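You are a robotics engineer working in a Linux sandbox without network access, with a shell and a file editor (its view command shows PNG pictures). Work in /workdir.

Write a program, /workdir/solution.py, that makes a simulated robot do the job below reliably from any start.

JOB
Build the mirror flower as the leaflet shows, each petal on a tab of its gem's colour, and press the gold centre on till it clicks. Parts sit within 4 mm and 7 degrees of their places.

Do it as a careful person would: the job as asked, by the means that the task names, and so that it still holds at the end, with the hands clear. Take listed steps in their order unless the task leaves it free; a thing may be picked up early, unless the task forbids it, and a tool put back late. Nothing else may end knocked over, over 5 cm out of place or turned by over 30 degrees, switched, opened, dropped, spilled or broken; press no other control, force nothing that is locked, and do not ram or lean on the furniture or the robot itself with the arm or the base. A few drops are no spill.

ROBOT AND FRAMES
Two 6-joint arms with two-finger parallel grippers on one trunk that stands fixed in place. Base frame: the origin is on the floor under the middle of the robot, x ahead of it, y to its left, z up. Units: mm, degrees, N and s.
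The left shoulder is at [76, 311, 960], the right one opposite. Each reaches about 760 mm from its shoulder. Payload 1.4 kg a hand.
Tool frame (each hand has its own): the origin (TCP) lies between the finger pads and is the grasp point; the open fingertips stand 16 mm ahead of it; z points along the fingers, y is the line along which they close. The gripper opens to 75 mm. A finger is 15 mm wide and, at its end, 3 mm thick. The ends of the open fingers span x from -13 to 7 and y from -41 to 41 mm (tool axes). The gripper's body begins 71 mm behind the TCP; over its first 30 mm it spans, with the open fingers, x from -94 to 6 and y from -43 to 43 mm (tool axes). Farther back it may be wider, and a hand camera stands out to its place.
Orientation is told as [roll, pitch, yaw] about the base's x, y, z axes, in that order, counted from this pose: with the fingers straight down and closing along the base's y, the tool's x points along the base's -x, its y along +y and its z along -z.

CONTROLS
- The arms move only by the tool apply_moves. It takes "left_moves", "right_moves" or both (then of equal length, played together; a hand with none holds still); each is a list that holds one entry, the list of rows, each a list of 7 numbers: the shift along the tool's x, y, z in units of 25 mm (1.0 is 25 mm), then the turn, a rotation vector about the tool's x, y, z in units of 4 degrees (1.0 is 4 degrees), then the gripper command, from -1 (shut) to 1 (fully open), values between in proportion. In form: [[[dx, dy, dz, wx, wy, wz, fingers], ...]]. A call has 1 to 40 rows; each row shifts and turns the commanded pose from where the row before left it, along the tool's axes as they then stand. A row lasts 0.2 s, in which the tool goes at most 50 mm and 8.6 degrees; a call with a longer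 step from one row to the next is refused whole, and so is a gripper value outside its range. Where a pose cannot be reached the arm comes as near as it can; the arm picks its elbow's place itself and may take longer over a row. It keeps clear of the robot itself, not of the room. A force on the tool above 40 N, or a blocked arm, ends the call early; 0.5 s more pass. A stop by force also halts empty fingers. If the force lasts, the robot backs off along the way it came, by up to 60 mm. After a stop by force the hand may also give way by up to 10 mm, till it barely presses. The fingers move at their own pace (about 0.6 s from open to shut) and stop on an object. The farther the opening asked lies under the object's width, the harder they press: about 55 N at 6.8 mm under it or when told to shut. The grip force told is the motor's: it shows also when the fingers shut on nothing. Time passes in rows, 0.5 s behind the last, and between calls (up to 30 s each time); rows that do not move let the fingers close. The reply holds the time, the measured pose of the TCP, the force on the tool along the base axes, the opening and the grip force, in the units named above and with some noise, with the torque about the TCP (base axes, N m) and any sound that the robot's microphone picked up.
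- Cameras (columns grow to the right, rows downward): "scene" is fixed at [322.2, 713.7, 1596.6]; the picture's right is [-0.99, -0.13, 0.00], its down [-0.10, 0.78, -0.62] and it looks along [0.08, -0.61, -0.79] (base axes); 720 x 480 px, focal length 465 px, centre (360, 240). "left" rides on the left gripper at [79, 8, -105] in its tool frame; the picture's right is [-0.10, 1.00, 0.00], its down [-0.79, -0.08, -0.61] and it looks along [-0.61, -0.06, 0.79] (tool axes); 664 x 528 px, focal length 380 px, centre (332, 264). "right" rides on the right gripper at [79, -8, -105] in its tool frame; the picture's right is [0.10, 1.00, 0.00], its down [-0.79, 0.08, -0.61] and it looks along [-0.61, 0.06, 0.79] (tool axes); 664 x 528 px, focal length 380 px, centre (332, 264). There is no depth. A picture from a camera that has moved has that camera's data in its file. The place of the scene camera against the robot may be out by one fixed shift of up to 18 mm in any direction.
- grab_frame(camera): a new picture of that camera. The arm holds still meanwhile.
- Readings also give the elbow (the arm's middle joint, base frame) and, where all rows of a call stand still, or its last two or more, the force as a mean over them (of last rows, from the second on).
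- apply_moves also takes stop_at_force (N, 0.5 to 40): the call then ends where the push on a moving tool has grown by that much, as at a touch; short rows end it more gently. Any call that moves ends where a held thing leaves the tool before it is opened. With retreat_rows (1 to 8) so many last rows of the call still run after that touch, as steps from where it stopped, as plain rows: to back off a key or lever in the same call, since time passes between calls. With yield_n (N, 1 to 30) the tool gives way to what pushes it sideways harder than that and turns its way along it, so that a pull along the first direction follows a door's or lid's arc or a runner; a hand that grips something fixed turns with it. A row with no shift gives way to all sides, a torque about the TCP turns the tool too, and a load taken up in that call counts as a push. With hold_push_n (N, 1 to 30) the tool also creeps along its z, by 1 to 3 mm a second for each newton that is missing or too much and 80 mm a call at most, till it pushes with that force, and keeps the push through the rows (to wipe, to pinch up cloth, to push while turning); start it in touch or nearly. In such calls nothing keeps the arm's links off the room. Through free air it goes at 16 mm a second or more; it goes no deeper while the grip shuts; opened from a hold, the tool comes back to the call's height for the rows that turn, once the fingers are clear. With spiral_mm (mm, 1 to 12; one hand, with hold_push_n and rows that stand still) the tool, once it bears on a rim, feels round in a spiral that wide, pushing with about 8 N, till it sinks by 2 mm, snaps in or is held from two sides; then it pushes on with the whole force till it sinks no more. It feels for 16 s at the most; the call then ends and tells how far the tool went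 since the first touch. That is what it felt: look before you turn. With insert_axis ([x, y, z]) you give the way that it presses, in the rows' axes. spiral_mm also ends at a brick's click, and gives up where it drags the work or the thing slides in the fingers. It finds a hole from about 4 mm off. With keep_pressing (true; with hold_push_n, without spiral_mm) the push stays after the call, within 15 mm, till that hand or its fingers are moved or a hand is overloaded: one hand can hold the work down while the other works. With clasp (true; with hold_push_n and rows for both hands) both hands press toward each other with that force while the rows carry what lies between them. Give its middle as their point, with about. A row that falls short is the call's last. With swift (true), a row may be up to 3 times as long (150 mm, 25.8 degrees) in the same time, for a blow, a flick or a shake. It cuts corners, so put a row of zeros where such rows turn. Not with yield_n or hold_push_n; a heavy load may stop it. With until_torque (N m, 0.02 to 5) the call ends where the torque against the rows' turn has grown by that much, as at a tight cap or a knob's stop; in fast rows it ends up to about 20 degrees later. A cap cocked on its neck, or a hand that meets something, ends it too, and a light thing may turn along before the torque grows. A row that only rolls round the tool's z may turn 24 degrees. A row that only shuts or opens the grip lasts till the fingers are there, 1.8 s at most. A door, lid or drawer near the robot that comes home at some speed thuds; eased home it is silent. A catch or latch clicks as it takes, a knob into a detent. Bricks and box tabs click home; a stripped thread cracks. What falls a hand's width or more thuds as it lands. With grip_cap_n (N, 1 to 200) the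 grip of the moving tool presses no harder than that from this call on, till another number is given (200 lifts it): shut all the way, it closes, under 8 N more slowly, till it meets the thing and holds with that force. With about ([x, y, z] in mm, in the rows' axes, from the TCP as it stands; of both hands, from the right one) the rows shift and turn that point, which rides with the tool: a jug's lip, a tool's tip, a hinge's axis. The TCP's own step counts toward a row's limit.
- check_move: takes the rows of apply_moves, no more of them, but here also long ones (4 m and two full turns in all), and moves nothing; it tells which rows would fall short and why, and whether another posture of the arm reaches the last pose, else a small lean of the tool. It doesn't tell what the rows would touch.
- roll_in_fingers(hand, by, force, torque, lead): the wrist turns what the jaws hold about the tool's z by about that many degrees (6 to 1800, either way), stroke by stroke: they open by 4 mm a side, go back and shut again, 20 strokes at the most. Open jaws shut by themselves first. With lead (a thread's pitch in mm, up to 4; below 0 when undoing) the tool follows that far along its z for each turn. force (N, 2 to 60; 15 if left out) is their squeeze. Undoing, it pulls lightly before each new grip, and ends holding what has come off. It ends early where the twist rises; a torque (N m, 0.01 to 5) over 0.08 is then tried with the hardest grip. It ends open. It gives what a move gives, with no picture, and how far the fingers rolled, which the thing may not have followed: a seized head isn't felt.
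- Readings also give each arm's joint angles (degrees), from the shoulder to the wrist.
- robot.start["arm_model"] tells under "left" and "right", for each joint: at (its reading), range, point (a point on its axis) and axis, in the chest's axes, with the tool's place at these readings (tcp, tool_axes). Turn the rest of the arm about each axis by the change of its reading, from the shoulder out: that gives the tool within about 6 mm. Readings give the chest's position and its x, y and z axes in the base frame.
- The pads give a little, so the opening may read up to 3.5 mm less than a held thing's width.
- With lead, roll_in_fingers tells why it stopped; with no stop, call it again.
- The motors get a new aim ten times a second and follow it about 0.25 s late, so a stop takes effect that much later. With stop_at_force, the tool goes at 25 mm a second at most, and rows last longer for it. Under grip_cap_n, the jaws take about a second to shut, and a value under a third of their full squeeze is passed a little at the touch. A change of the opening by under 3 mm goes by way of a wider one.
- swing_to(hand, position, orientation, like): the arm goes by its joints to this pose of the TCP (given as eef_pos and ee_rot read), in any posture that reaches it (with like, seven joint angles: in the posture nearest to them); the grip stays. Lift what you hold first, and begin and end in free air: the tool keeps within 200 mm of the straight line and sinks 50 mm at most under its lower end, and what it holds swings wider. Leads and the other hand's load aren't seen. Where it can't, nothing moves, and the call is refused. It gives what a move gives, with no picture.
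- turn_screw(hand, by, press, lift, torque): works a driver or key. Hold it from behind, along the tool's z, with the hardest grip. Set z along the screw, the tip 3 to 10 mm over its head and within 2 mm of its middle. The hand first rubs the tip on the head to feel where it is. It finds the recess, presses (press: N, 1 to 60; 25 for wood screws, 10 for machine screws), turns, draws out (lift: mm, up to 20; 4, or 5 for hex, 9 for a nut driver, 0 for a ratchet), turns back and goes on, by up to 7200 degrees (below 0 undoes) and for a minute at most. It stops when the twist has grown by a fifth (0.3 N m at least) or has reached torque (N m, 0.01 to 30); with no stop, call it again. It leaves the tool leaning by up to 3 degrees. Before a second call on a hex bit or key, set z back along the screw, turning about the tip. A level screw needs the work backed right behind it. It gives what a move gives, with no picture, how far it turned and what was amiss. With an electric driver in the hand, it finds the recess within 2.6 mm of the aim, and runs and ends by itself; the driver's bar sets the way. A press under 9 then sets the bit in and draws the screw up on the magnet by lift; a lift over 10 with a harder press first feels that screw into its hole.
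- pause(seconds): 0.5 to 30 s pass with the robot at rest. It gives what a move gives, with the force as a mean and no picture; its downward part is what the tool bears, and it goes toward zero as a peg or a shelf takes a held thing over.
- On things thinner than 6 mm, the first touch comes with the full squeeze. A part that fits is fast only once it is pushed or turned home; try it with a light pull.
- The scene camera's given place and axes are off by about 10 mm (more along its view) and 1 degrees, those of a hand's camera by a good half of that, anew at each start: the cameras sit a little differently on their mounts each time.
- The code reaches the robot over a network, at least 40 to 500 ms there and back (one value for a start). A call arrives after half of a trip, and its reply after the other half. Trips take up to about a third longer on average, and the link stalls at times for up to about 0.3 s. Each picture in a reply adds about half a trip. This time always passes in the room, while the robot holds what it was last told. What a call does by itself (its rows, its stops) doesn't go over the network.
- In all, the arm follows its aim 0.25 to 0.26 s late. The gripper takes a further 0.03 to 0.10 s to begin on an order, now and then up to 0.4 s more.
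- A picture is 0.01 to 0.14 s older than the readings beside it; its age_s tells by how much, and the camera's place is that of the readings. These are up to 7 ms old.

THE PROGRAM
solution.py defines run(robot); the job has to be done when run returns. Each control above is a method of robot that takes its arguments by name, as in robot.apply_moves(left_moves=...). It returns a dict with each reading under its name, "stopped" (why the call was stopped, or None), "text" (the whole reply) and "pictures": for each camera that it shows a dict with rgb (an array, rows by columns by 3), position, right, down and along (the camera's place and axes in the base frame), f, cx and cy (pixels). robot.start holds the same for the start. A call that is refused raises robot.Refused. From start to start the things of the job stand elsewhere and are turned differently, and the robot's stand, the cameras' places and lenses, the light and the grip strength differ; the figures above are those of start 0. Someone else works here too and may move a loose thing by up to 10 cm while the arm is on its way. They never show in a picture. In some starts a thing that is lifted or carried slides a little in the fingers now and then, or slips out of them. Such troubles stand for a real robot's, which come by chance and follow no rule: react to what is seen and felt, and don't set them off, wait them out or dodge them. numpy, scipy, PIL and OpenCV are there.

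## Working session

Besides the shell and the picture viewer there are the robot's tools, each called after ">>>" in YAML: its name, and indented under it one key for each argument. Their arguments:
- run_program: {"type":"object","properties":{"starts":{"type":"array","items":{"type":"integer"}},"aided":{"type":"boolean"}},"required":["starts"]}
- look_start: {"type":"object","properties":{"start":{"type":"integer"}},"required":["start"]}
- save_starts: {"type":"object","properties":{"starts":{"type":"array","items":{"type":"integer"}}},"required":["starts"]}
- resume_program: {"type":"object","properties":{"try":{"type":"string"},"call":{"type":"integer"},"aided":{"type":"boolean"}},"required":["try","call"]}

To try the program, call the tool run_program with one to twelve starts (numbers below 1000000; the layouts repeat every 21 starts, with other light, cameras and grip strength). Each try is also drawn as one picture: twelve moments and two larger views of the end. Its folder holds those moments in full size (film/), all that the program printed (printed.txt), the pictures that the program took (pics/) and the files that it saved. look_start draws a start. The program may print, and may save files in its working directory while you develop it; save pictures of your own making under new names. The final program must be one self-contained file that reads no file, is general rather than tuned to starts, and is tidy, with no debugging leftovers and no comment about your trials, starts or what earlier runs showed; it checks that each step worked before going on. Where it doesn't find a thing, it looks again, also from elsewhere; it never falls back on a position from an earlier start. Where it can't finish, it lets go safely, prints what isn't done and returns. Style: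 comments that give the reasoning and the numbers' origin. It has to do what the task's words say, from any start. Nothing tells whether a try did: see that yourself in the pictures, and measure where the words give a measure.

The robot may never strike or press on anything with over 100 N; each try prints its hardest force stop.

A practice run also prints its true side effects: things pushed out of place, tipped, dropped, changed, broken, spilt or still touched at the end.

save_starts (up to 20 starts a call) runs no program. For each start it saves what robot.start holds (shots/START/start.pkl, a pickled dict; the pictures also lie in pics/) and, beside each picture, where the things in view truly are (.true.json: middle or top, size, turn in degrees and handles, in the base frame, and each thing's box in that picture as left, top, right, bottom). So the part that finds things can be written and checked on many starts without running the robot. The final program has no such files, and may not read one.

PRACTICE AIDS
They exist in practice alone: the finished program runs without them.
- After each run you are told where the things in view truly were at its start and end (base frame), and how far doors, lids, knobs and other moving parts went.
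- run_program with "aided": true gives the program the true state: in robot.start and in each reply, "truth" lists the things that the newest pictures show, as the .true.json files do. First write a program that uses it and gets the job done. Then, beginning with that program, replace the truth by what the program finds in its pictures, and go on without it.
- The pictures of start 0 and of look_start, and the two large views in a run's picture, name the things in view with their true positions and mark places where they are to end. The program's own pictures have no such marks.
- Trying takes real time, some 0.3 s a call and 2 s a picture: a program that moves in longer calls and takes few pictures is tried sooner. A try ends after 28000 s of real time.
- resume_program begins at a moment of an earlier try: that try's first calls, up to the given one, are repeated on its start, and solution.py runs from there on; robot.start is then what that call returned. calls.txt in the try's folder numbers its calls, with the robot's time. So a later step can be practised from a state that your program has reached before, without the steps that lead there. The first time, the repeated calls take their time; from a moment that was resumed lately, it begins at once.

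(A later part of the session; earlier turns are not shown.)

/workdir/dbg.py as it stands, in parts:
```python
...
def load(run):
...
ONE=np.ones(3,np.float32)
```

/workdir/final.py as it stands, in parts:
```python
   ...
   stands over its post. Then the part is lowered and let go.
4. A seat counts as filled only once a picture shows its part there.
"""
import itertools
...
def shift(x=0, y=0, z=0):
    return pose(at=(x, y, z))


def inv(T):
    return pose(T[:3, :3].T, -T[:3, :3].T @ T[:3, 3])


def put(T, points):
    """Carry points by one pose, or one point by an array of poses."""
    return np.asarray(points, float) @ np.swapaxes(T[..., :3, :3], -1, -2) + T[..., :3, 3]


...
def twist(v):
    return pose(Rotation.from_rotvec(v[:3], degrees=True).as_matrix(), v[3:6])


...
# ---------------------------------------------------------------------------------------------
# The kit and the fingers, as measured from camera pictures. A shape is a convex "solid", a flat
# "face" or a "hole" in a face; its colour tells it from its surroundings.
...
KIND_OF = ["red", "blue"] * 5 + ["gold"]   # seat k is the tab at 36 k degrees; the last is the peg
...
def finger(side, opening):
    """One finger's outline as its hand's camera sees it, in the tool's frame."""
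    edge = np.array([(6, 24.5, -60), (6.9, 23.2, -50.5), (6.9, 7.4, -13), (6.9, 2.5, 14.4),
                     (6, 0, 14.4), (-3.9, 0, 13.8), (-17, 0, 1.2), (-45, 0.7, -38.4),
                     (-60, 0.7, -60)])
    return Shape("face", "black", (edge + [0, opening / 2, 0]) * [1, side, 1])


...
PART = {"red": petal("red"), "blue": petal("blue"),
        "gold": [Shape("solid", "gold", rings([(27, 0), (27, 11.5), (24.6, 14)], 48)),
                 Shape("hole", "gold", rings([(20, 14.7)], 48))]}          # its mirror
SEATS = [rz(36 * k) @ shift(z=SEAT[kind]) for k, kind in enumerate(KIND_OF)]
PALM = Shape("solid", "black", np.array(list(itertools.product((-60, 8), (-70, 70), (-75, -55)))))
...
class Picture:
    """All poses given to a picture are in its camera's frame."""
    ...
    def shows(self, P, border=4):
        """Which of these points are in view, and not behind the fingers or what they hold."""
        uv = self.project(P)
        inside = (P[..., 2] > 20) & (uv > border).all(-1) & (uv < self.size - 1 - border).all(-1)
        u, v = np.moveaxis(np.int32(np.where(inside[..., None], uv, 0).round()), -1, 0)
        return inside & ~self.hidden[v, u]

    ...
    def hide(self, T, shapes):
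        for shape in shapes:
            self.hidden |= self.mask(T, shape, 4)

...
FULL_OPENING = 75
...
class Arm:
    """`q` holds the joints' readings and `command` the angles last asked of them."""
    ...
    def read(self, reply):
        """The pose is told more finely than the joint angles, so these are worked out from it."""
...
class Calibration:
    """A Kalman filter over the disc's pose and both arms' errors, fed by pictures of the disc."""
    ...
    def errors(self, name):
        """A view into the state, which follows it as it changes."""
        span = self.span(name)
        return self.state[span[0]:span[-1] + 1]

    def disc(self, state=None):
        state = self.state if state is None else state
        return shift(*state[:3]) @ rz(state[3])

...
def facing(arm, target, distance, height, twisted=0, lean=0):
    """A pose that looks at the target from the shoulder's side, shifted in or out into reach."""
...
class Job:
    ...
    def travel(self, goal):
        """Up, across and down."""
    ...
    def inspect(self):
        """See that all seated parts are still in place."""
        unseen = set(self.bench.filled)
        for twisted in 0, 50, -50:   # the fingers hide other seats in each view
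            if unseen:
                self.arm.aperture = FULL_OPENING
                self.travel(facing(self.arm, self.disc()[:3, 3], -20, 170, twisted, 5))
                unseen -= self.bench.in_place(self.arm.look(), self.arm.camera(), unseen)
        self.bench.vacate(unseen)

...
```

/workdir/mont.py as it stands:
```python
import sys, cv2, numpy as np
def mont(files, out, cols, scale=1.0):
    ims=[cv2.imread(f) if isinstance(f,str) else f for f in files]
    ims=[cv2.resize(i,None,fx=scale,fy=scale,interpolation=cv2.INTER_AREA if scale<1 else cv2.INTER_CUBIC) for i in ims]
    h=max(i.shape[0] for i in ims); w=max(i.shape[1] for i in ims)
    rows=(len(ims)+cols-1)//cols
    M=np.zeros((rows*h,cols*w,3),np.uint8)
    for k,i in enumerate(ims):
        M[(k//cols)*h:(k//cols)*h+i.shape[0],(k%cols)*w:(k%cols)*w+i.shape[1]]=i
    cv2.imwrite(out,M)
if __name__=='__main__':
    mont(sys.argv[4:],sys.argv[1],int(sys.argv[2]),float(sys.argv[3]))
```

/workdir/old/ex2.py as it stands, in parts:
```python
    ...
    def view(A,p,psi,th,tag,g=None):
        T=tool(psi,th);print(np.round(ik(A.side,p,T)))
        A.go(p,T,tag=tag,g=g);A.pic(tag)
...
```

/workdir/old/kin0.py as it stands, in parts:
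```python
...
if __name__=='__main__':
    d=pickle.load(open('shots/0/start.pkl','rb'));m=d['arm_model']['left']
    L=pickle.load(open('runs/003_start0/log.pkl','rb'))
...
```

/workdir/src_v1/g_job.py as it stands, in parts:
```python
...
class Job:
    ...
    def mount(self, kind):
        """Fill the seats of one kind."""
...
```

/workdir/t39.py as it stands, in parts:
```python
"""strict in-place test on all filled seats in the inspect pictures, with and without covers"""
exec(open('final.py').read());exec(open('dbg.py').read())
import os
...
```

View /workdir/v.png

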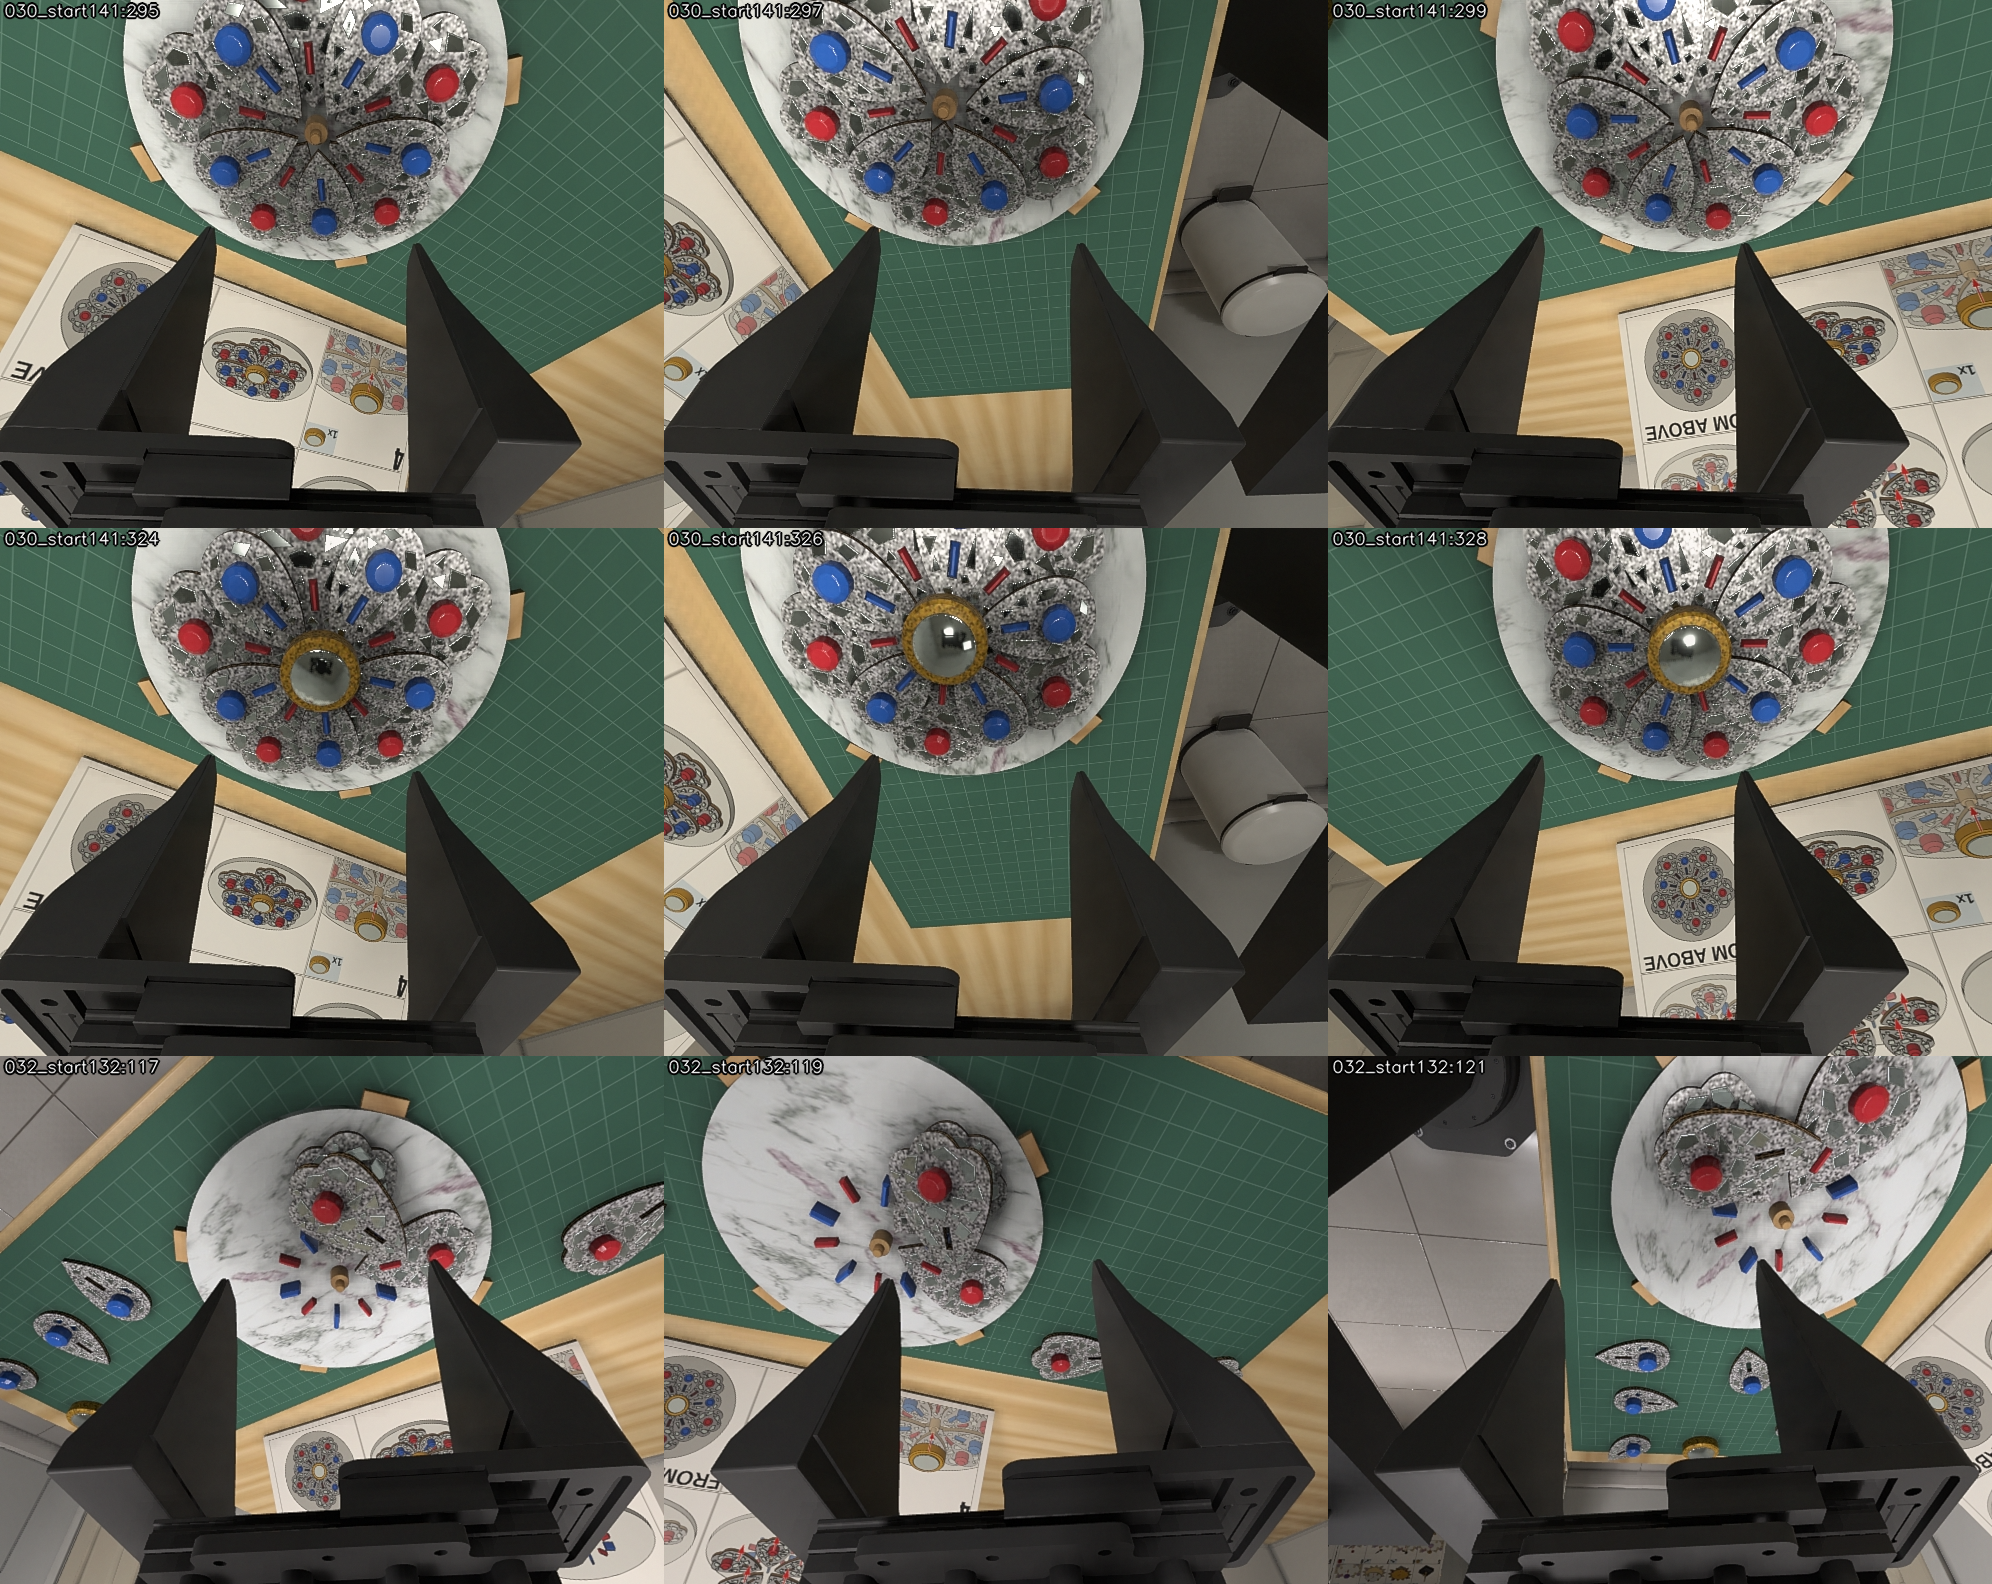

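```bash
cd /workdir && cat > t40.py <<'E'
exec(open('final.py').read());exec(open('dbg.py').read())
class R: pass
r=R();r.start=pickle.load(open('shots/0/start.pkl','rb'));rng=np.random.default_rng(0)
cal=Calibration();arms=[Arm(r,k,cal.errors(k)) for k in('left','right')]
pic=Picture(r.start['pictures']['left'],ONE)
for name,views in [('old',[(-20,t) for t in(0,50,-50)]),('new',list(itertools.product((20,-20),(0,50,-50)))),('new40',list(itertools.product((35,-15),(0,50,-50))))]:
    out=[]
    for xy in (467,0),(467,50),(467,-50),(517,-100),(517,50),(617,-50),(467,-100),(417,0):
        D=shift(*xy,758)
        for arm in arms:
            worst=9;need=[]
            T=[facing(arm,D[:3,3],d,170,t,5) for d,t in views]
            for n in range(12):
                M=arm.mount@twist(np.r_[rng.normal(0,.8,3),rng.uniform(-9,9,3)]);pic.focal=380*rng.uniform(.96,1.04)
                pic.hidden[:]=False;pic.hide(inv(M),[finger(1,75),finger(-1,75),PALM])
                V=np.array([[pic.shows(put(inv(t@M)@D@SEATS[k],PART[KIND_OF[k]][0].points)).mean()>.9 for k in range(11)] for t in T])
                worst=min(worst,V.sum(0).min());need.append(V.argmax(0).max()+1)
            out.append(f'{worst}/{np.mean(need):.1f}')
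    print(name,*out)
E
python3 t40.py
```

```text
old 2/1.9 2/1.8 1/1.2 1/2.1 1/2.1 0/1.6 1/2.4 2/1.5 1/1.8 1/2.0 0/2.5 0/1.9 1/2.1 0/2.6 0/2.0 0/1.4
new 4/2.0 4/1.8 3/1.2 2/2.0 2/2.0 4/1.1 2/2.3 3/1.6 4/1.8 3/2.0 0/2.8 2/2.1 2/2.1 1/2.2 2/1.8 3/1.7
new40 4/1.9 3/1.7 4/1.2 2/1.9 2/2.0 3/1.3 1/2.4 3/1.7 4/1.7 2/2.0 1/2.6 2/2.0 2/2.0 2/1.8 2/1.8 2/2.0
```

```bash
cd /workdir && python3 - <<'E'
s=open('/workdir/final.py').read()
def rep(a,b):
    global s
    assert s.count(a)==1,(s.count(a),a)
    s=s.replace(a,b)
rep('''        for twisted in 0, 50, -50:   # the fingers hide other seats in each view
            if unseen:
                self.arm.aperture = FULL_OPENING
                self.travel(facing(self.arm, self.disc()[:3, 3], -20, 170, twisted, 5))
''','''        # The fingers and the picture's edge hide other seats in each view.
        for distance, twisted in itertools.product((35, -15), (0, 50, -50, 25)):
            if unseen:
                self.arm.aperture = FULL_OPENING
                self.travel(facing(self.arm, self.disc()[:3, 3], distance, 170, twisted, 5))
''')
open('/workdir/final.py','w').write(s)
E
sed -i "s/('old'.*:$/('x',list(itertools.product((35,-15),(0,50,-50,25))))]:/" t40.py; python3 t40.py; awk 'length>100{print FILENAME": "FNR}' final.py; diff final_025.py final.py | grep -c '^[<>]'; sed -n '/^class Bench/,/def explain/p' final.py; sed -n '/^    def carry(self, carry)/,$p' final.py
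```

```text
x 4/1.9 4/1.8 5/1.2 3/1.9 4/2.0 2/1.4 3/2.0 4/1.4 4/1.7 3/2.0 1/3.8 2/2.3 3/2.0 2/1.8 2/1.8 2/1.6
185
class Bench:
    """The loose parts and the filled seats. The mat lies square to the robot, about the disc."""

    def __init__(self, calibration):
        self.disc = calibration.disc
        self.loose, self.filled = [], set()
        self.fastened = False   # a picture can't tell whether the centre has snapped on

    def parts(self, kind):
        return [part for part in self.loose if part.kind == kind]

    def forget(self, *parts):
        self.loose = [other for other in self.loose if all(other is not part for part in parts)]

    def fallen(self, part):
        """Whether a loose part lies on the flower."""
        return gap(part.pose @ shift(*HOLE[part.kind]), self.disc()) < DISC_RADIUS

    def seated(self):
        return [Part(KIND_OF[k], self.disc() @ SEATS[k]) for k in self.filled]

    def vacate(self, seats):
        """The parts of these seats count as loose again, and so do all that lie on them."""
        for k in sorted(self.filled):
            if k in seats or UNDER[k] & seats:
                self.filled.remove(k)
                self.loose.append(Part(KIND_OF[k], self.disc() @ SEATS[k]))

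    def free_seats(self, kind):
        return [k for k, other in enumerate(KIND_OF) if other == kind and k not in self.filled]

    def find_disc(self, picture, camera, also=()):
        """Fit the disc where it is known to be; parts on it hide the feet of the tabs."""
        covers = [shape._replace(points=put(SEATS[k], shape.points))
                  for k in self.filled.union(also) for shape in bulk(KIND_OF[k])]
        guess = inv(camera) @ self.disc()
        return best_fit((picture.fit(DISC, guess, [.5, .5, .5, 3, 3, 3], reaches, covers=covers)
                         for reaches in ((8, 4, 2, 2), (20, 12, 8, 4, 2, 2))), .65)

    def in_place(self, picture, camera, seats):
        """Those of these seats whose part is seen within 3 mm and 5 degrees of its place (the job
        allows 4 and 7), a petal with the tab standing out of its slot. Disc and part are measured
        in the same picture."""
        likely = {k for k in seats
                  if picture.tinted(inv(camera) @ self.disc() @ SEATS[k], PART[KIND_OF[k]][0]) > .2}
        if not likely:
            return likely
        disc = self.find_disc(picture, camera, likely)

        def sits(k):
            kind, seat = KIND_OF[k], disc.pose @ SEATS[k]
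            # Of a covered petal little but the gem shows, which fills 0.7 of its place or more.
            if any(k in UNDER[other] for other in self.filled | likely):
                return picture.tinted(seat, PART[kind][0]) > .55
            fit = picture.fit(PART[kind], seat, [2] * 6, (8, 5, 3, 2, 2), HOLE[kind])
            off = apart(seat, fit.pose, HOLE[kind])
            fast = (self.fastened if kind == "gold" else
                    picture.tinted(disc.pose, tab(k, SEAT[kind] + PLATE + 1)) > .4)
            return (fast and is_found(fit, .3) and share(fit, 0) > .3
                    and np.linalg.norm(off[:3]) < 5 and np.linalg.norm(off[3:]) < 3)

        return {k for k in likely if is_found(disc) and sits(k)}

    def observe(self, picture, camera):
        """Bring all this up to date with a picture; returns the loose parts that it shows."""
        placed = self.in_place(picture, camera, set(range(len(SEATS))) - self.filled)
        self.filled |= {k for k in placed if UNDER[k] <= self.filled | placed}
        shown = []
        for kind in NAME:
            known = self.parts(kind)
            gone = [part for part in known
                    if picture.shows(put(inv(camera) @ part.pose, PART[kind][0].points)).all()]
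            for uv, width in zip(*picture.blobs(kind)):
                old, new = self.explain(picture, camera, kind, uv, width)
                gone = [part for part in gone if part is not old]
                if new:
                    shown.append(new)
                    self.forget(old)
            self.forget(*gone)
        for part in shown + self.seated():   # two knobs can't be that close: it is the same part
            self.forget(*[other for other in self.parts(part.kind)
                          if np.linalg.norm(knob(other) - knob(part)) < 30])
        self.loose += shown
        return shown

    def explain(self, picture, camera, kind, uv, width):
    def carry(self, carry):
        """Bring one part to a spot on the mat, or to its seat and see that it sits there."""
        self.use(carry.arm)
        if not self.pick(carry):
            return
        if carry.seat is None:
            return self.set_down(self.disc() @ carry.goal)
        self.find_held(self.arm.look(), known=False)
        self.thread(carry.goal)
        if carry.part.kind == "gold":
            self.press()
            self.let_go()
            self.arm.rise(40)
        else:
            self.let_go()
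            self.arm.move(shift(z=45) @ self.arm.tool(), pace=20)
        self.look()
        for twisted in 0, 40:
            if carry.seat not in self.bench.filled:
                self.look_back(twisted)
        if carry.seat not in self.bench.filled:
            raise Trouble(f"a {NAME[carry.part.kind]} isn't seen in its seat")

    def get_clear(self):
        """Rise from wherever a step went wrong, and lay down what is still held."""
        arm = self.arm
        if self.held and self.held.kind == "gold" and arm.snapped:
            self.bench.fastened = True
            self.let_go()
        arm.rise(np.clip(self.disc()[2, 3] + TRAVEL - arm.tool()[2, 3], 0, 60))
        if self.held and self.grips(self.held.kind):
            spots = self.planner.spots(self.held.kind)
            tools = spots @ laying(self.held.kind, inv(self.held.pose))
            way = np.linalg.norm((tools - arm.tool())[:, :3, 3], axis=1)
            self.set_down(spots[np.argmin(self.planner.strain(arm, self.held.kind, tools)
                                          + way / 500)])
        self.held = None

    def insist(self, step, *arguments, tries=4):
        """Take a step, and after a trouble get clear and take it again."""
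        for attempt in range(tries):
            try:
                if attempt:
                    self.get_clear()
                return step(*arguments)
            except Trouble as trouble:
                print("Trouble:", trouble)
        raise Trouble(f"{tries} troubles in a row")

    def advance(self, kind):
        """Carry one part. The flower is inspected after a trouble, which may have upset it, and
        before the next layer covers this one."""
        self.search(kind)
        if self.bench.free_seats(kind) and not self.bench.fastened:
            carry = self.planner.next_carry(kind)
            if not carry:
                for part in list(self.bench.loose):   # a far view may have misled
                    if part.kind == kind or self.bench.fallen(part):
                        self.use(self.arms[int(knob(part)[1] < 0)])
                        self.look_at(knob(part), 60, 140, 0, 25)
                raise Trouble(f"no {NAME[kind]} is found that can be brought to a free seat")
            try:
                self.carry(carry)
            except Trouble as trouble:
                print("Trouble:", trouble)
                self.planner.failed.append(self.arm.tool())
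                self.insist(self.get_clear)
                self.look_back()
                return self.inspect()
        if not self.bench.free_seats(kind):
            self.inspect()

    def leave(self):
        """End with open, empty hands, clear of the flower."""
        if self.held:
            self.get_clear()
        self.use(None)

    def work(self):
        for arm in self.arms:
            self.arm = arm
            self.insist(arm.swing, self.parked(arm))
        for arm in self.arms[::-1]:
            self.insist(self.calibrate, arm, tries=2)
            self.insist(self.survey, arm, *SURVEY[0])
        for _ in range(CARRIES):
            kind = next(kind for kind in NAME if self.bench.free_seats(kind))
            self.insist(self.advance, kind, tries=3)
            if self.bench.fastened:   # it locks the petals in, and nothing may be pulled at now
                return
        raise Trouble(f"{CARRIES} carries weren't enough")


def run(robot):
    job = Job(robot)
    for step in job.work, lambda: job.insist(job.leave):
        try:
            step()
        except Exception as reason:   # whatever ends the work, the hands still have to get clear
            print("Gave up:", reason)
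    missing = [f"{len(seats)} x {NAME[kind]}" for kind in NAME
               if (seats := job.bench.free_seats(kind))]
    print("Not seen in place: " + ", ".join(missing) if missing else "The flower is built.")
```

```bash
cd /workdir && python3 - <<'E'
s=open('/workdir/final.py').read()
def rep(a,b):
    global s
    assert s.count(a)==1,(s.count(a),a)
    s=s.replace(a,b)
rep('for other in self.filled | likely):','for other in self.filled):')
rep('''4. A seat counts as filled only once a picture shows its part there.
''','''4. A seat counts as filled only once a picture shows its part there. Each layer is checked again
   before the next covers it; what has been upset is taken off and built anew.
''')
open('/workdir/final.py','w').write(s)
E
awk 'length>100{print FILENAME": "FNR}' final.py; cat final.py src/dev2.py > dev_build.py; cp final.py solution.py; python3 -c "import ast;ast.parse(open('solution.py').read())"; grep -n -i -E "open\(|pickle|truth|debug|TODO|start [0-9]|trial|run [0-9]" solution.py; grep -n "print(" solution.py; md5sum solution.py; ls runs | sed 's/.*start//' | sort -n | uniq | tr '\n' ' '
```

```text
1034:def footprint(kind):
1043:    return shift(z=-put(tool @ inv(grip), footprint(kind))[:, 2].min()) @ tool
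1059:            plate = put(part.pose, footprint(part.kind) + (0, 0, PLATE))
1093:        disc, rim = self.bench.disc(), footprint(kind)
1103:            taken = put(other.pose, footprint(other.kind))[:, :2]
1500:                print("Trouble:", trouble)
1518:                print("Trouble:", trouble)
1553:            print("Gave up:", reason)
1556:    print("Not seen in place: " + ", ".join(missing) if missing else "The flower is built.")
984e4b30e23ae6733db5570d5a1753f6  solution.py
0 1 2 3 4 5 7 14 15 20 22 23 26 27 28 31 34 35 40 42 44 46 50 51 53 54 57 58 59 60 63 64 65 66 68 70 71 72 73 105 106 107 108 109 110 111 112 113 114 115 116 117 118 119 120 121 122 123 124 125 126 127 128 129 130 131 132 133 134 135 136 137 138 139 140 141 142 143 151 154 157 158 161 179 182 203 
```

>>> run_program:
  starts: [210,211,212,213,214,215,216,217,218,219,220,221]

```text
start 210: the program ran to its end; ended at 726 s after 296 calls; force stops 0; side effects: none; picture: runs/033_start210/film.png
truly, at the start (base frame, mm): large flower petal middle [502.0, 441.0, 755.0], turned -79.0 degrees; large flower petal middle [380.0, 283.0, 758.0], turned -90.0 degrees; large flower petal middle [369.0, 194.0, 758.0], turned 90.0 degrees; large flower petal middle [341.0, 447.0, 754.0], turned 93.0 degrees; large flower petal middle [562.0, 205.0, 758.0], turned -16.0 degrees; small flower petal middle [329.0, -187.0, 758.0], turned 98.0 degrees; small flower petal middle [436.0, -193.0, 758.0], turned -31.0 degrees; small flower petal middle [408.0, -383.0, 758.0], turned -45.0 degrees; small flower petal middle [306.0, -313.0, 758.0], turned -23.0 degrees; small flower petal middle [617.0, -384.0, 758.0], turned 42.0 degrees; gold flower centre middle [565.0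, -245.0, 755.0], turned -50.0 degrees; marble disc middle [467.0, 0.0, 765.0], turned -90.0 degrees; green project board middle [455.0, 0.0, 748.0], turned -90.0 degrees
truly, at the end (base frame, mm): large flower petal middle [485.0, -63.0, 768.0], turned -163.0 degrees; large flower petal middle [412.0, -39.0, 768.0], turned 126.0 degrees; large flower petal middle [412.0, 38.0, 768.0], turned 55.0 degrees; large flower petal middle [485.0, 62.0, 768.0], turned -17.0 degrees; large flower petal middle [531.0, 0.0, 768.0], turned -89.0 degrees; small flower petal middle [410.0, 0.0, 775.0], turned 89.0 degrees; small flower petal middle [510.0, -34.0, 775.0], turned -127.0 degrees; small flower petal middle [448.0, -53.0, 775.0], turned 162.0 degrees; small flower petal middle [510.0, 32.0, 775.0], turned -54.0 degrees; small flower petal middle [449.0, 52.0, 775.0], turned 18.0 degrees; gold flower centre middle [465.0, 0.0, 780.0], turned -20.0 degrees
The flower is built.

start 211: the program ran to its end; ended at 769 s after 311 calls; force stops 0; side effects: none; picture: runs/033_start211/film.png
truly, at the start (base frame, mm): large flower petal middle [353.0, 467.0, 759.0], turned 1.0 degrees; large flower petal middle [380.0, 333.0, 758.0], turned -90.0 degrees; large flower petal middle [369.0, 244.0, 758.0], turned 90.0 degrees; large flower petal middle [510.0, 465.0, 758.0], turned 123.0 degrees; large flower petal middle [515.0, 348.0, 758.0], turned 88.0 degrees; small flower petal middle [365.0, -141.0, 758.0], turned -86.0 degrees; small flower petal middle [413.0, -276.0, 758.0], turned -1.0 degrees; small flower petal middle [323.0, -357.0, 758.0], turned 9.0 degrees; small flower petal middle [524.0, -225.0, 758.0], turned -8.0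 degrees; small flower petal middle [634.0, -263.0, 756.0], turned -147.0 degrees; gold flower centre middle [318.0, -236.0, 755.0], turned 80.0 degrees; marble disc middle [467.0, 50.0, 765.0], turned -90.0 degrees; green project board middle [455.0, 50.0, 748.0], turned -90.0 degrees
truly, at the end (base frame, mm): large flower petal middle [485.0, 113.0, 768.0], turned -18.0 degrees; large flower petal middle [530.0, 50.0, 768.0], turned -90.0 degrees; large flower petal middle [412.0, 12.0, 768.0], turned 126.0 degrees; large flower petal middle [485.0, -12.0, 768.0], turned -162.0 degrees; large flower petal middle [411.0, 88.0, 768.0], turned 54.0 degrees; small flower petal middle [510.0, 82.0, 775.0], turned -54.0 degrees; small flower petal middle [448.0, 103.0, 775.0], turned 17.0 degrees; small flower petal middle [409.0, 50.0, 775.0], turned 89.0 degrees; small flower petal middle [448.0, -3.0, 775.0], turned 163.0 degrees; small flower petal middle [510.0, 18.0, 775.0], turned -125.0 degrees; gold flower centre middle [465.0, 50.0, 780.0], turned 18.0 degrees
Trouble: the fingers missed a large petal
The flower is built.

start 212: the program ran to its end; ended at 795 s after 296 calls; force stops 0; side effects: none; picture: runs/033_start212/film.png
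truly, at the start (base frame, mm): large flower petal middle [393.0, 391.0, 756.0], turned 5.0 degrees; large flower petal middle [380.0, 262.0, 758.0], turned -67.0 degrees; large flower petal middle [369.0, 144.0, 758.0], turned 90.0 degrees; large flower petal middle [621.0, 303.0, 758.0], turned 12.0 degrees; large flower petal middle [554.0, 165.0, 758.0], turned 94.0 degrees; small flower petal middle [509.0, -260.0, 758.0], turned -122.0 degrees; small flower petal middle [636.0, -432.0, 755.0], turned 51.0 degrees; small flower petal middle [340.0, -443.0, 758.0], turned -142.0 degrees; small flower petal middle [457.0, -387.0, 758.0], turned -27.0 degrees; small flower petal middle [643.0, -321.0, 755.0], turned 95.0 degrees; gold flower centre middle [514.0, -490.0, 752.0], turned 65.0 degrees
truly, at the end (base frame, mm): large flower petal middle [485.0, 13.0, 768.0], turned -17.0 degrees; large flower petal middle [411.0, -88.0, 768.0], turned 126.0 degrees; large flower petal middle [485.0, -112.0, 768.0], turned -162.0 degrees; large flower petal middle [530.0, -50.0, 768.0], turned -90.0 degrees; large flower petal middle [412.0, -11.0, 768.0], turned 54.0 degrees; small flower petal middle [510.0, -82.0, 775.0], turned -126.0 degrees; small flower petal middle [510.0, -17.0, 775.0], turned -53.0 degrees; small flower petal middle [448.0, -102.0, 775.0], turned 162.0 degrees; small flower petal middle [410.0, -49.0, 775.0], turned 90.0 degrees; small flower petal middle [448.0, 3.0, 775.0], turned 18.0 degrees; gold flower centre middle [465.0, -50.0, 780.0], turned -53.0 degrees
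The flower is built.

start 213: the program ran to its end; ended at 673 s after 279 calls; force stops 0; side effects: none; picture: runs/033_start213/film.png
truly, at the start (base frame, mm): large flower petal middle [388.0, 497.0, 755.0], turned -153.0 degrees; large flower petal middle [380.0, 333.0, 758.0], turned -90.0 degrees; large flower petal middle [369.0, 244.0, 758.0], turned 90.0 degrees; large flower petal middle [566.0, 464.0, 758.0], turned -114.0 degrees; large flower petal middle [549.0, 277.0, 758.0], turned -100.0 degrees; small flower petal middle [313.0, -204.0, 758.0], turned -10.0 degrees; small flower petal middle [432.0, -224.0, 758.0], turned -105.0 degrees; small flower petal middle [581.0, -385.0, 756.0], turned -31.0 degrees; small flower petal middle [523.0, -259.0, 758.0], turned -4.0 degrees; small flower petal middle [621.0, -252.0, 758.0], turned -94.0 degrees; gold flower centre middle [462.0, -358.0, 755.0], turned -78.0 degrees
truly, at the end (base frame, mm): large flower petal middle [412.0, 11.0, 768.0], turned 127.0 degrees; large flower petal middle [485.0, 112.0, 768.0], turned -18.0 degrees; large flower petal middle [412.0, 88.0, 768.0], turned 54.0 degrees; large flower petal middle [485.0, -13.0, 768.0], turned -162.0 degrees; large flower petal middle [530.0, 50.0, 768.0], turned -90.0 degrees; small flower petal middle [448.0, -3.0, 775.0], turned 162.0 degrees; small flower petal middle [510.0, 17.0, 775.0], turned -125.0 degrees; small flower petal middle [509.0, 83.0, 775.0], turned -54.0 degrees; gold flower centre middle [465.0, 50.0, 780.0], turned 11.0 degrees
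The flower is built.

start 214: the program ran to its end; ended at 852 s after 348 calls; force stops 0; side effects: none; picture: runs/033_start214/film.png
truly, at the start (base frame, mm): large flower petal middle [385.0, 292.0, 758.0], turned -3.0 degrees; large flower petal middle [431.0, 183.0, 758.0], turned -90.0 degrees; large flower petal middle [419.0, 94.0, 758.0], turned 90.0 degrees; large flower petal middle [599.0, 296.0, 758.0], turned 135.0 degrees; large flower petal middle [553.0, 112.0, 758.0], turned 25.0 degrees; small flower petal middle [415.0, -291.0, 758.0], turned -86.0 degrees; small flower petal middle [367.0, -386.0, 758.0], turned -128.0 degrees; small flower petal middle [504.0, -478.0, 758.0], turned 95.0 degrees; small flower petal middle [535.0, -292.0, 758.0], turned 117.0 degrees; small flower petal middle [565.0, -383.0, 758.0], turned -90.0 degrees; gold flower centre middle [627.0, -528.0, 753.0], turned 75.0 degrees
truly, at the end (base frame, mm): large flower petal middle [462.0, -61.0, 768.0], turned 55.0 degrees; large flower petal middle [582.0, -98.0, 768.0], turned -89.0 degrees; large flower petal middle [462.0, -138.0, 768.0], turned 126.0 degrees; large flower petal middle [536.0, -161.0, 768.0], turned -161.0 degrees; large flower petal middle [536.0, -36.0, 768.0], turned -18.0 degrees; small flower petal middle [460.0, -99.0, 775.0], turned 90.0 degrees; small flower petal middle [498.0, -46.0, 775.0], turned 18.0 degrees; small flower petal middle [499.0, -151.0, 775.0], turned 163.0 degrees; small flower petal middle [561.0, -131.0, 775.0], turned -125.0 degrees
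Trouble: the right arm fell short: no reach
The flower is built.

start 215: the program ran to its end; ended at 857 s after 347 calls; force stops 0; side effects: none; picture: runs/033_start215/film.png
truly, at the start (base frame, mm): large flower petal middle [454.0, 454.0, 758.0], turned -14.0 degrees; large flower petal middle [431.0, 333.0, 758.0], turned -90.0 degrees; large flower petal middle [419.0, 244.0, 758.0], turned 90.0 degrees; large flower petal middle [637.0, 470.0, 758.0], turned -144.0 degrees; large flower petal middle [586.0, 272.0, 758.0], turned -96.0 degrees; small flower petal middle [443.0, -222.0, 758.0], turned -82.0 degrees; small flower petal middle [681.0, -287.0, 756.0], turned -79.0 degrees; small flower petal middle [469.0, -308.0, 758.0], turned 94.0 degrees; small flower petal middle [628.0, -145.0, 758.0], turned 75.0 degrees; small flower petal middle [565.0, -233.0, 758.0], turned -90.0 degrees; gold flower centre middle [416.0, -388.0, 752.0], turned 63.0 degrees
truly, at the end (base frame, mm): large flower petal middle [463.0, 91.0, 768.0], turned 54.0 degrees; large flower petal middle [537.0, 114.0, 768.0], turned -19.0 degrees; large flower petal middle [464.0, 14.0, 768.0], turned 127.0 degrees; large flower petal middle [537.0, -11.0, 768.0], turned -162.0 degrees; large flower petal middle [582.0, 52.0, 768.0], turned -91.0 degrees; small flower petal middle [461.0, 52.0, 775.0], turned 90.0 degrees; small flower petal middle [499.0, 105.0, 775.0], turned 19.0 degrees; small flower petal middle [499.0, 0.0, 775.0], turned 162.0 degrees; small flower petal middle [562.0, 85.0, 775.0], turned -54.0 degrees; small flower petal middle [561.0, 20.0, 775.0], turned -124.0 degrees; gold flower centre middle [517.0, 52.0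, 780.0], turned -179.0 degrees
The flower is built.

start 216: the program ran to its end; ended at 772 s after 293 calls; force stops 0; side effects: none; picture: runs/033_start216/film.png
truly, at the start (base frame, mm): large flower petal middle [446.0, 554.0, 750.0], turned 27.0 degrees; large flower petal middle [380.0, 354.0, 758.0], turned 66.0 degrees; large flower petal middle [419.0, 244.0, 758.0], turned 90.0 degrees; large flower petal middle [615.0, 427.0, 758.0], turned 25.0 degrees; large flower petal middle [614.0, 271.0, 758.0], turned -163.0 degrees; small flower petal middle [415.0, -141.0, 758.0], turned -86.0 degrees; small flower petal middle [440.0, -226.0, 758.0], turned 85.0 degrees; small flower petal middle [421.0, -350.0, 758.0], turned -38.0 degrees; small flower petal middle [658.0, -258.0, 758.0], turned 165.0 degrees; small flower petal middle [554.0, -155.0, 758.0], turned -159.0 degrees; gold flower centre middle [531.0, -337.0, 755.0], turned 67.0 degrees
truly, at the end (base frame, mm): large flower petal middle [537.0, 112.0, 768.0], turned -18.0 degrees; large flower petal middle [464.0, 88.0, 768.0], turned 54.0 degrees; large flower petal middle [463.0, 11.0, 768.0], turned 126.0 degrees; large flower petal middle [583.0, 49.0, 768.0], turned -90.0 degrees; large flower petal middle [537.0, -13.0, 768.0], turned -162.0 degrees; small flower petal middle [562.0, 82.0, 775.0], turned -55.0 degrees; small flower petal middle [500.0, 103.0, 775.0], turned 17.0 degrees; small flower petal middle [461.0, 50.0, 775.0], turned 90.0 degrees; small flower petal middle [562.0, 17.0, 775.0], turned -126.0 degrees; small flower petal middle [500.0, -3.0, 775.0], turned 162.0 degrees; gold flower centre middle [517.0, 50.0, 780.0],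 turned 152.0 degrees
The flower is built.

start 217: the program ran to its end; ended at 901 s after 334 calls; force stops 0; side effects: none; picture: runs/033_start217/film.png
truly, at the start (base frame, mm): large flower petal middle [457.0, 349.0, 755.0], turned -168.0 degrees; large flower petal middle [431.0, 183.0, 758.0], turned -90.0 degrees; large flower petal middle [419.0, 94.0, 758.0], turned 90.0 degrees; large flower petal middle [576.0, 258.0, 758.0], turned 106.0 degrees; large flower petal middle [604.0, 112.0, 758.0], turned -169.0 degrees; small flower petal middle [457.0, -367.0, 758.0], turned -11.0 degrees; small flower petal middle [368.0, -383.0, 758.0], turned 160.0 degrees; small flower petal middle [675.0, -409.0, 757.0], turned 174.0 degrees; small flower petal middle [588.0, -295.0, 758.0], turned -54.0 degrees; small flower petal middle [439.0, -494.0, 758.0], turned -46.0 degrees; gold flower centre middle [544.0, -458.0, 755.0], turned 44.0 degrees; marble disc middle [517.0, -100.0, 765.0], turned -90.0 degrees; green project board middle [505.0, -100.0, 748.0], turned -90.0 degrees
truly, at the end (base frame, mm): large flower petal middle [535.0, -162.0, 768.0], turned -162.0 degrees; large flower petal middle [581.0, -99.0, 768.0], turned -89.0 degrees; large flower petal middle [536.0, -37.0, 768.0], turned -19.0 degrees; large flower petal middle [462.0, -61.0, 768.0], turned 54.0 degrees; large flower petal middle [462.0, -138.0, 768.0], turned 126.0 degrees; small flower petal middle [460.0, -99.0, 775.0], turned 88.0 degrees; small flower petal middle [497.0, -152.0, 775.0], turned 162.0 degrees; small flower petal middle [560.0, -132.0, 775.0], turned -125.0 degrees; small flower petal middle [560.0, -67.0, 775.0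], turned -54.0 degrees; small flower petal middle [497.0, -47.0, 775.0], turned 18.0 degrees; gold flower centre middle [515.0, -100.0, 780.0], turned 73.0 degrees
The flower is built.

start 218: the program ran to its end; ended at 739 s after 303 calls; force stops 0; side effects: none; picture: runs/033_start218/film.png
truly, at the start (base frame, mm): large flower petal middle [386.0, 433.0, 756.0], turned -149.0 degrees; large flower petal middle [381.0, 283.0, 758.0], turned -90.0 degrees; large flower petal middle [369.0, 194.0, 758.0], turned 90.0 degrees; large flower petal middle [546.0, 422.0, 758.0], turned -172.0 degrees; large flower petal middle [510.0, 212.0, 758.0], turned 162.0 degrees; small flower petal middle [429.0, -197.0, 758.0], turned 81.0 degrees; small flower petal middle [390.0, -276.0, 758.0], turned 85.0 degrees; small flower petal middle [337.0, -362.0, 758.0], turned -104.0 degrees; small flower petal middle [581.0, -208.0, 758.0], turned -100.0 degrees; small flower petal middle [515.0, -283.0, 758.0], turned -90.0 degrees; gold flower centre middle [560.0, -406.0, 755.0], turned 139.0 degrees
truly, at the end (base frame, mm): large flower petal middle [486.0, 63.0, 768.0], turned -17.0 degrees; large flower petal middle [531.0, 1.0, 768.0], turned -90.0 degrees; large flower petal middle [413.0, 40.0, 768.0], turned 53.0 degrees; large flower petal middle [486.0, -62.0, 768.0], turned -163.0 degrees; large flower petal middle [413.0, -38.0, 768.0], turned 126.0 degrees; small flower petal middle [411.0, 1.0, 775.0], turned 88.0 degrees; small flower petal middle [449.0, 53.0, 775.0], turned 18.0 degrees; small flower petal middle [449.0, -52.0, 775.0], turned 162.0 degrees; small flower petal middle [511.0, 33.0, 775.0], turned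 -54.0 degrees; gold flower centre middle [466.0, 1.0, 780.0], turned -160.0 degrees
The flower is built.

start 219: the program ran to its end; ended at 704 s after 289 calls; force stops 0; side effects: none; picture: runs/033_start219/film.png
truly, at the start (base frame, mm): large flower petal middle [448.0, 487.0, 756.0], turned -82.0 degrees; large flower petal middle [380.0, 333.0, 758.0], turned -90.0 degrees; large flower petal middle [369.0, 244.0, 758.0], turned 90.0 degrees; large flower petal middle [607.0, 411.0, 758.0], turned -153.0 degrees; large flower petal middle [535.0, 272.0, 758.0], turned -96.0 degrees; small flower petal middle [365.0, -141.0, 758.0], turned -86.0 degrees; small flower petal middle [390.0, -226.0, 758.0], turned 85.0 degrees; small flower petal middle [399.0, -355.0, 758.0], turned 99.0 degrees; small flower petal middle [564.0, -143.0, 758.0], turned -2.0 degrees; small flower petal middle [619.0, -305.0, 758.0], turned 155.0 degrees; gold flower centre middle [453.0, -136.0, 755.0], turned 90.0 degrees; marble disc middle [467.0, 50.0, 765.0], turned -90.0 degrees; green project board middle [455.0, 50.0, 748.0], turned -90.0 degrees
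truly, at the end (base frame, mm): large flower petal middle [413.0, 89.0, 768.0], turned 55.0 degrees; large flower petal middle [486.0, 114.0, 768.0], turned -16.0 degrees; large flower petal middle [414.0, 12.0, 768.0], turned 127.0 degrees; large flower petal middle [488.0, -12.0, 768.0], turned -161.0 degrees; large flower petal middle [532.0, 52.0, 768.0], turned -90.0 degrees; small flower petal middle [511.0, 84.0, 775.0], turned -52.0 degrees; small flower petal middle [411.0, 50.0, 775.0], turned 91.0 degrees; small flower petal middle [450.0, -2.0, 775.0], turned 162.0 degrees; small flower petal middle [450.0, 104.0, 775.0], turned 18.0 degrees; small flower petal middle [512.0, 19.0, 775.0], turned -124.0 degrees; gold flower centre middle [467.0, 51.0, 780.0], turned 151.0 degrees
The flower is built.

start 220: the program ran to its end; ended at 897 s after 351 calls; force stops 0; side effects: none; picture: runs/033_start220/film.png
truly, at the start (base frame, mm): large flower petal middle [381.0, 301.0, 758.0], turned -70.0 degrees; large flower petal middle [431.0, 183.0, 758.0], turned -90.0 degrees; large flower petal middle [419.0, 94.0, 758.0], turned 90.0 degrees; large flower petal middle [579.0, 326.0, 757.0], turned -65.0 degrees; large flower petal middle [619.0, 172.0, 758.0], turned 139.0 degrees; small flower petal middle [392.0, -331.0, 758.0], turned -175.0 degrees; small flower petal middle [430.0, -434.0, 758.0], turned -90.0 degrees; small flower petal middle [518.0, -522.0, 758.0], turned -133.0 degrees; small flower petal middle [683.0, -486.0, 756.0], turned 45.0 degrees; small flower petal middle [621.0, -384.0, 758.0], turned 69.0 degrees; gold flower centre middle [564.0, -291.0, 755.0], turned 39.0 degrees
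truly, at the end (base frame, mm): large flower petal middle [463.0, -61.0, 768.0], turned 54.0 degrees; large flower petal middle [582.0, -99.0, 768.0], turned -90.0 degrees; large flower petal middle [537.0, -161.0, 768.0], turned -161.0 degrees; large flower petal middle [537.0, -37.0, 768.0], turned -18.0 degrees; large flower petal middle [463.0, -138.0, 768.0], turned 125.0 degrees; small flower petal middle [561.0, -132.0, 775.0], turned -125.0 degrees; small flower petal middle [461.0, -100.0, 775.0], turned 90.0 degrees; small flower petal middle [499.0, -47.0, 775.0], turned 18.0 degrees
The flower is built.

start 221: the program ran to its end; ended at 954 s after 337 calls; force stops 0; side effects: none; picture: runs/033_start221/film.png
truly, at the start (base frame, mm): large flower petal middle [382.0, 559.0, 750.0], turned -134.0 degrees; large flower petal middle [382.0, 375.0, 758.0], turned -130.0 degrees; large flower petal middle [369.0, 244.0, 758.0], turned 90.0 degrees; large flower petal middle [566.0, 474.0, 757.0], turned 102.0 degrees; large flower petal middle [536.0, 272.0, 758.0], turned -96.0 degrees; small flower petal middle [425.0, -139.0, 758.0], turned -62.0 degrees; small flower petal middle [428.0, -291.0, 758.0], turned 170.0 degrees; small flower petal middle [326.0, -331.0, 758.0], turned 48.0 degrees; small flower petal middle [584.0, -130.0, 758.0], turned -78.0 degrees; small flower petal middle [617.0, -344.0, 758.0], turned 76.0 degrees; gold flower centre middle [318.0, -166.0, 755.0], turned -89.0 degrees; marble disc middle [467.0, 50.0, 765.0], turned -90.0 degrees; green project board middle [455.0, 50.0, 748.0], turned -90.0 degrees
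truly, at the end (base frame, mm): large flower petal middle [485.0, 112.0, 768.0], turned -19.0 degrees; large flower petal middle [485.0, -13.0, 768.0], turned -163.0 degrees; large flower petal middle [411.0, 11.0, 768.0], turned 126.0 degrees; large flower petal middle [412.0, 88.0, 768.0], turned 54.0 degrees; large flower petal middle [530.0, 50.0, 768.0], turned -89.0 degrees; small flower petal middle [448.0, 102.0, 775.0], turned 18.0 degrees; small flower petal middle [448.0, -3.0, 775.0], turned 162.0 degrees; small flower petal middle [409.0, 49.0, 775.0], turned 90.0 degrees; small flower petal middle [510.0, 17.0, 775.0], turned -125.0 degrees; small flower petal middle [509.0, 82.0, 775.0], turned -54.0 degrees; gold flower centre middle [465.0, 50.0, 780.0], turned -85.0 degrees
Trouble: a large petal has turned too far in the fingers
The flower is built.
```

```bash
cd /workdir; md5sum solution.py final.py; for s in 213 214 218 220; do echo == $s; ls runs/033_start$s/pics | tail -8; done; cat mont.py
```

```text
984e4b30e23ae6733db5570d5a1753f6  solution.py
984e4b30e23ae6733db5570d5a1753f6  final.py
== 213
309_right.json
309_right.png
316_right.json
316_right.png
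318_right.json
318_right.png
320_right.json
320_right.png
== 214
380_right.json
380_right.png
383_right.json
383_right.png
390_right.json
390_right.png
393_right.json
393_right.png
== 218
334_right.json
334_right.png
336_right.json
336_right.png
344_right.json
344_right.png
347_right.json
347_right.png
== 220
386_right.json
386_right.png
393_right.json
393_right.png
395_right.json
395_right.png
397_right.json
397_right.png
import sys, cv2, numpy as np
def mont(files, out, cols, scale=1.0):
    ims=[cv2.imread(f) if isinstance(f,str) else f for f in files]
    ims=[cv2.resize(i,None,fx=scale,fy=scale,interpolation=cv2.INTER_AREA if scale<1 else cv2.INTER_CUBIC) for i in ims]
    h=max(i.shape[0] for i in ims); w=max(i.shape[1] for i in ims)
    rows=(len(ims)+cols-1)//cols
    M=np.zeros((rows*h,cols*w,3),np.uint8)
    for k,i in enumerate(ims):
        M[(k//cols)*h:(k//cols)*h+i.shape[0],(k%cols)*w:(k%cols)*w+i.shape[1]]=i
    cv2.imwrite(out,M)
if __name__=='__main__':
    mont(sys.argv[4:],sys.argv[1],int(sys.argv[2]),float(sys.argv[3]))
```

```bash
cd /workdir; python3 -c "
from mont import mont
import glob
fs=[]
for s in (213,214,218,220):
    f=sorted(glob.glob(f'runs/033_start{s}/pics/*_right.png'))[-1]
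    fs.append(f); print(f)
mont(fs,'v.png',2,1)
"; ls runs/033_start213; tail -5 runs/033_start213/printed.txt
```

```text
runs/033_start213/pics/320_right.png
runs/033_start214/pics/393_right.png
runs/033_start218/pics/347_right.png
runs/033_start220/pics/397_right.png
calls.txt
film
film.png
pics
printed.txt
solution.py
The flower is built.
```

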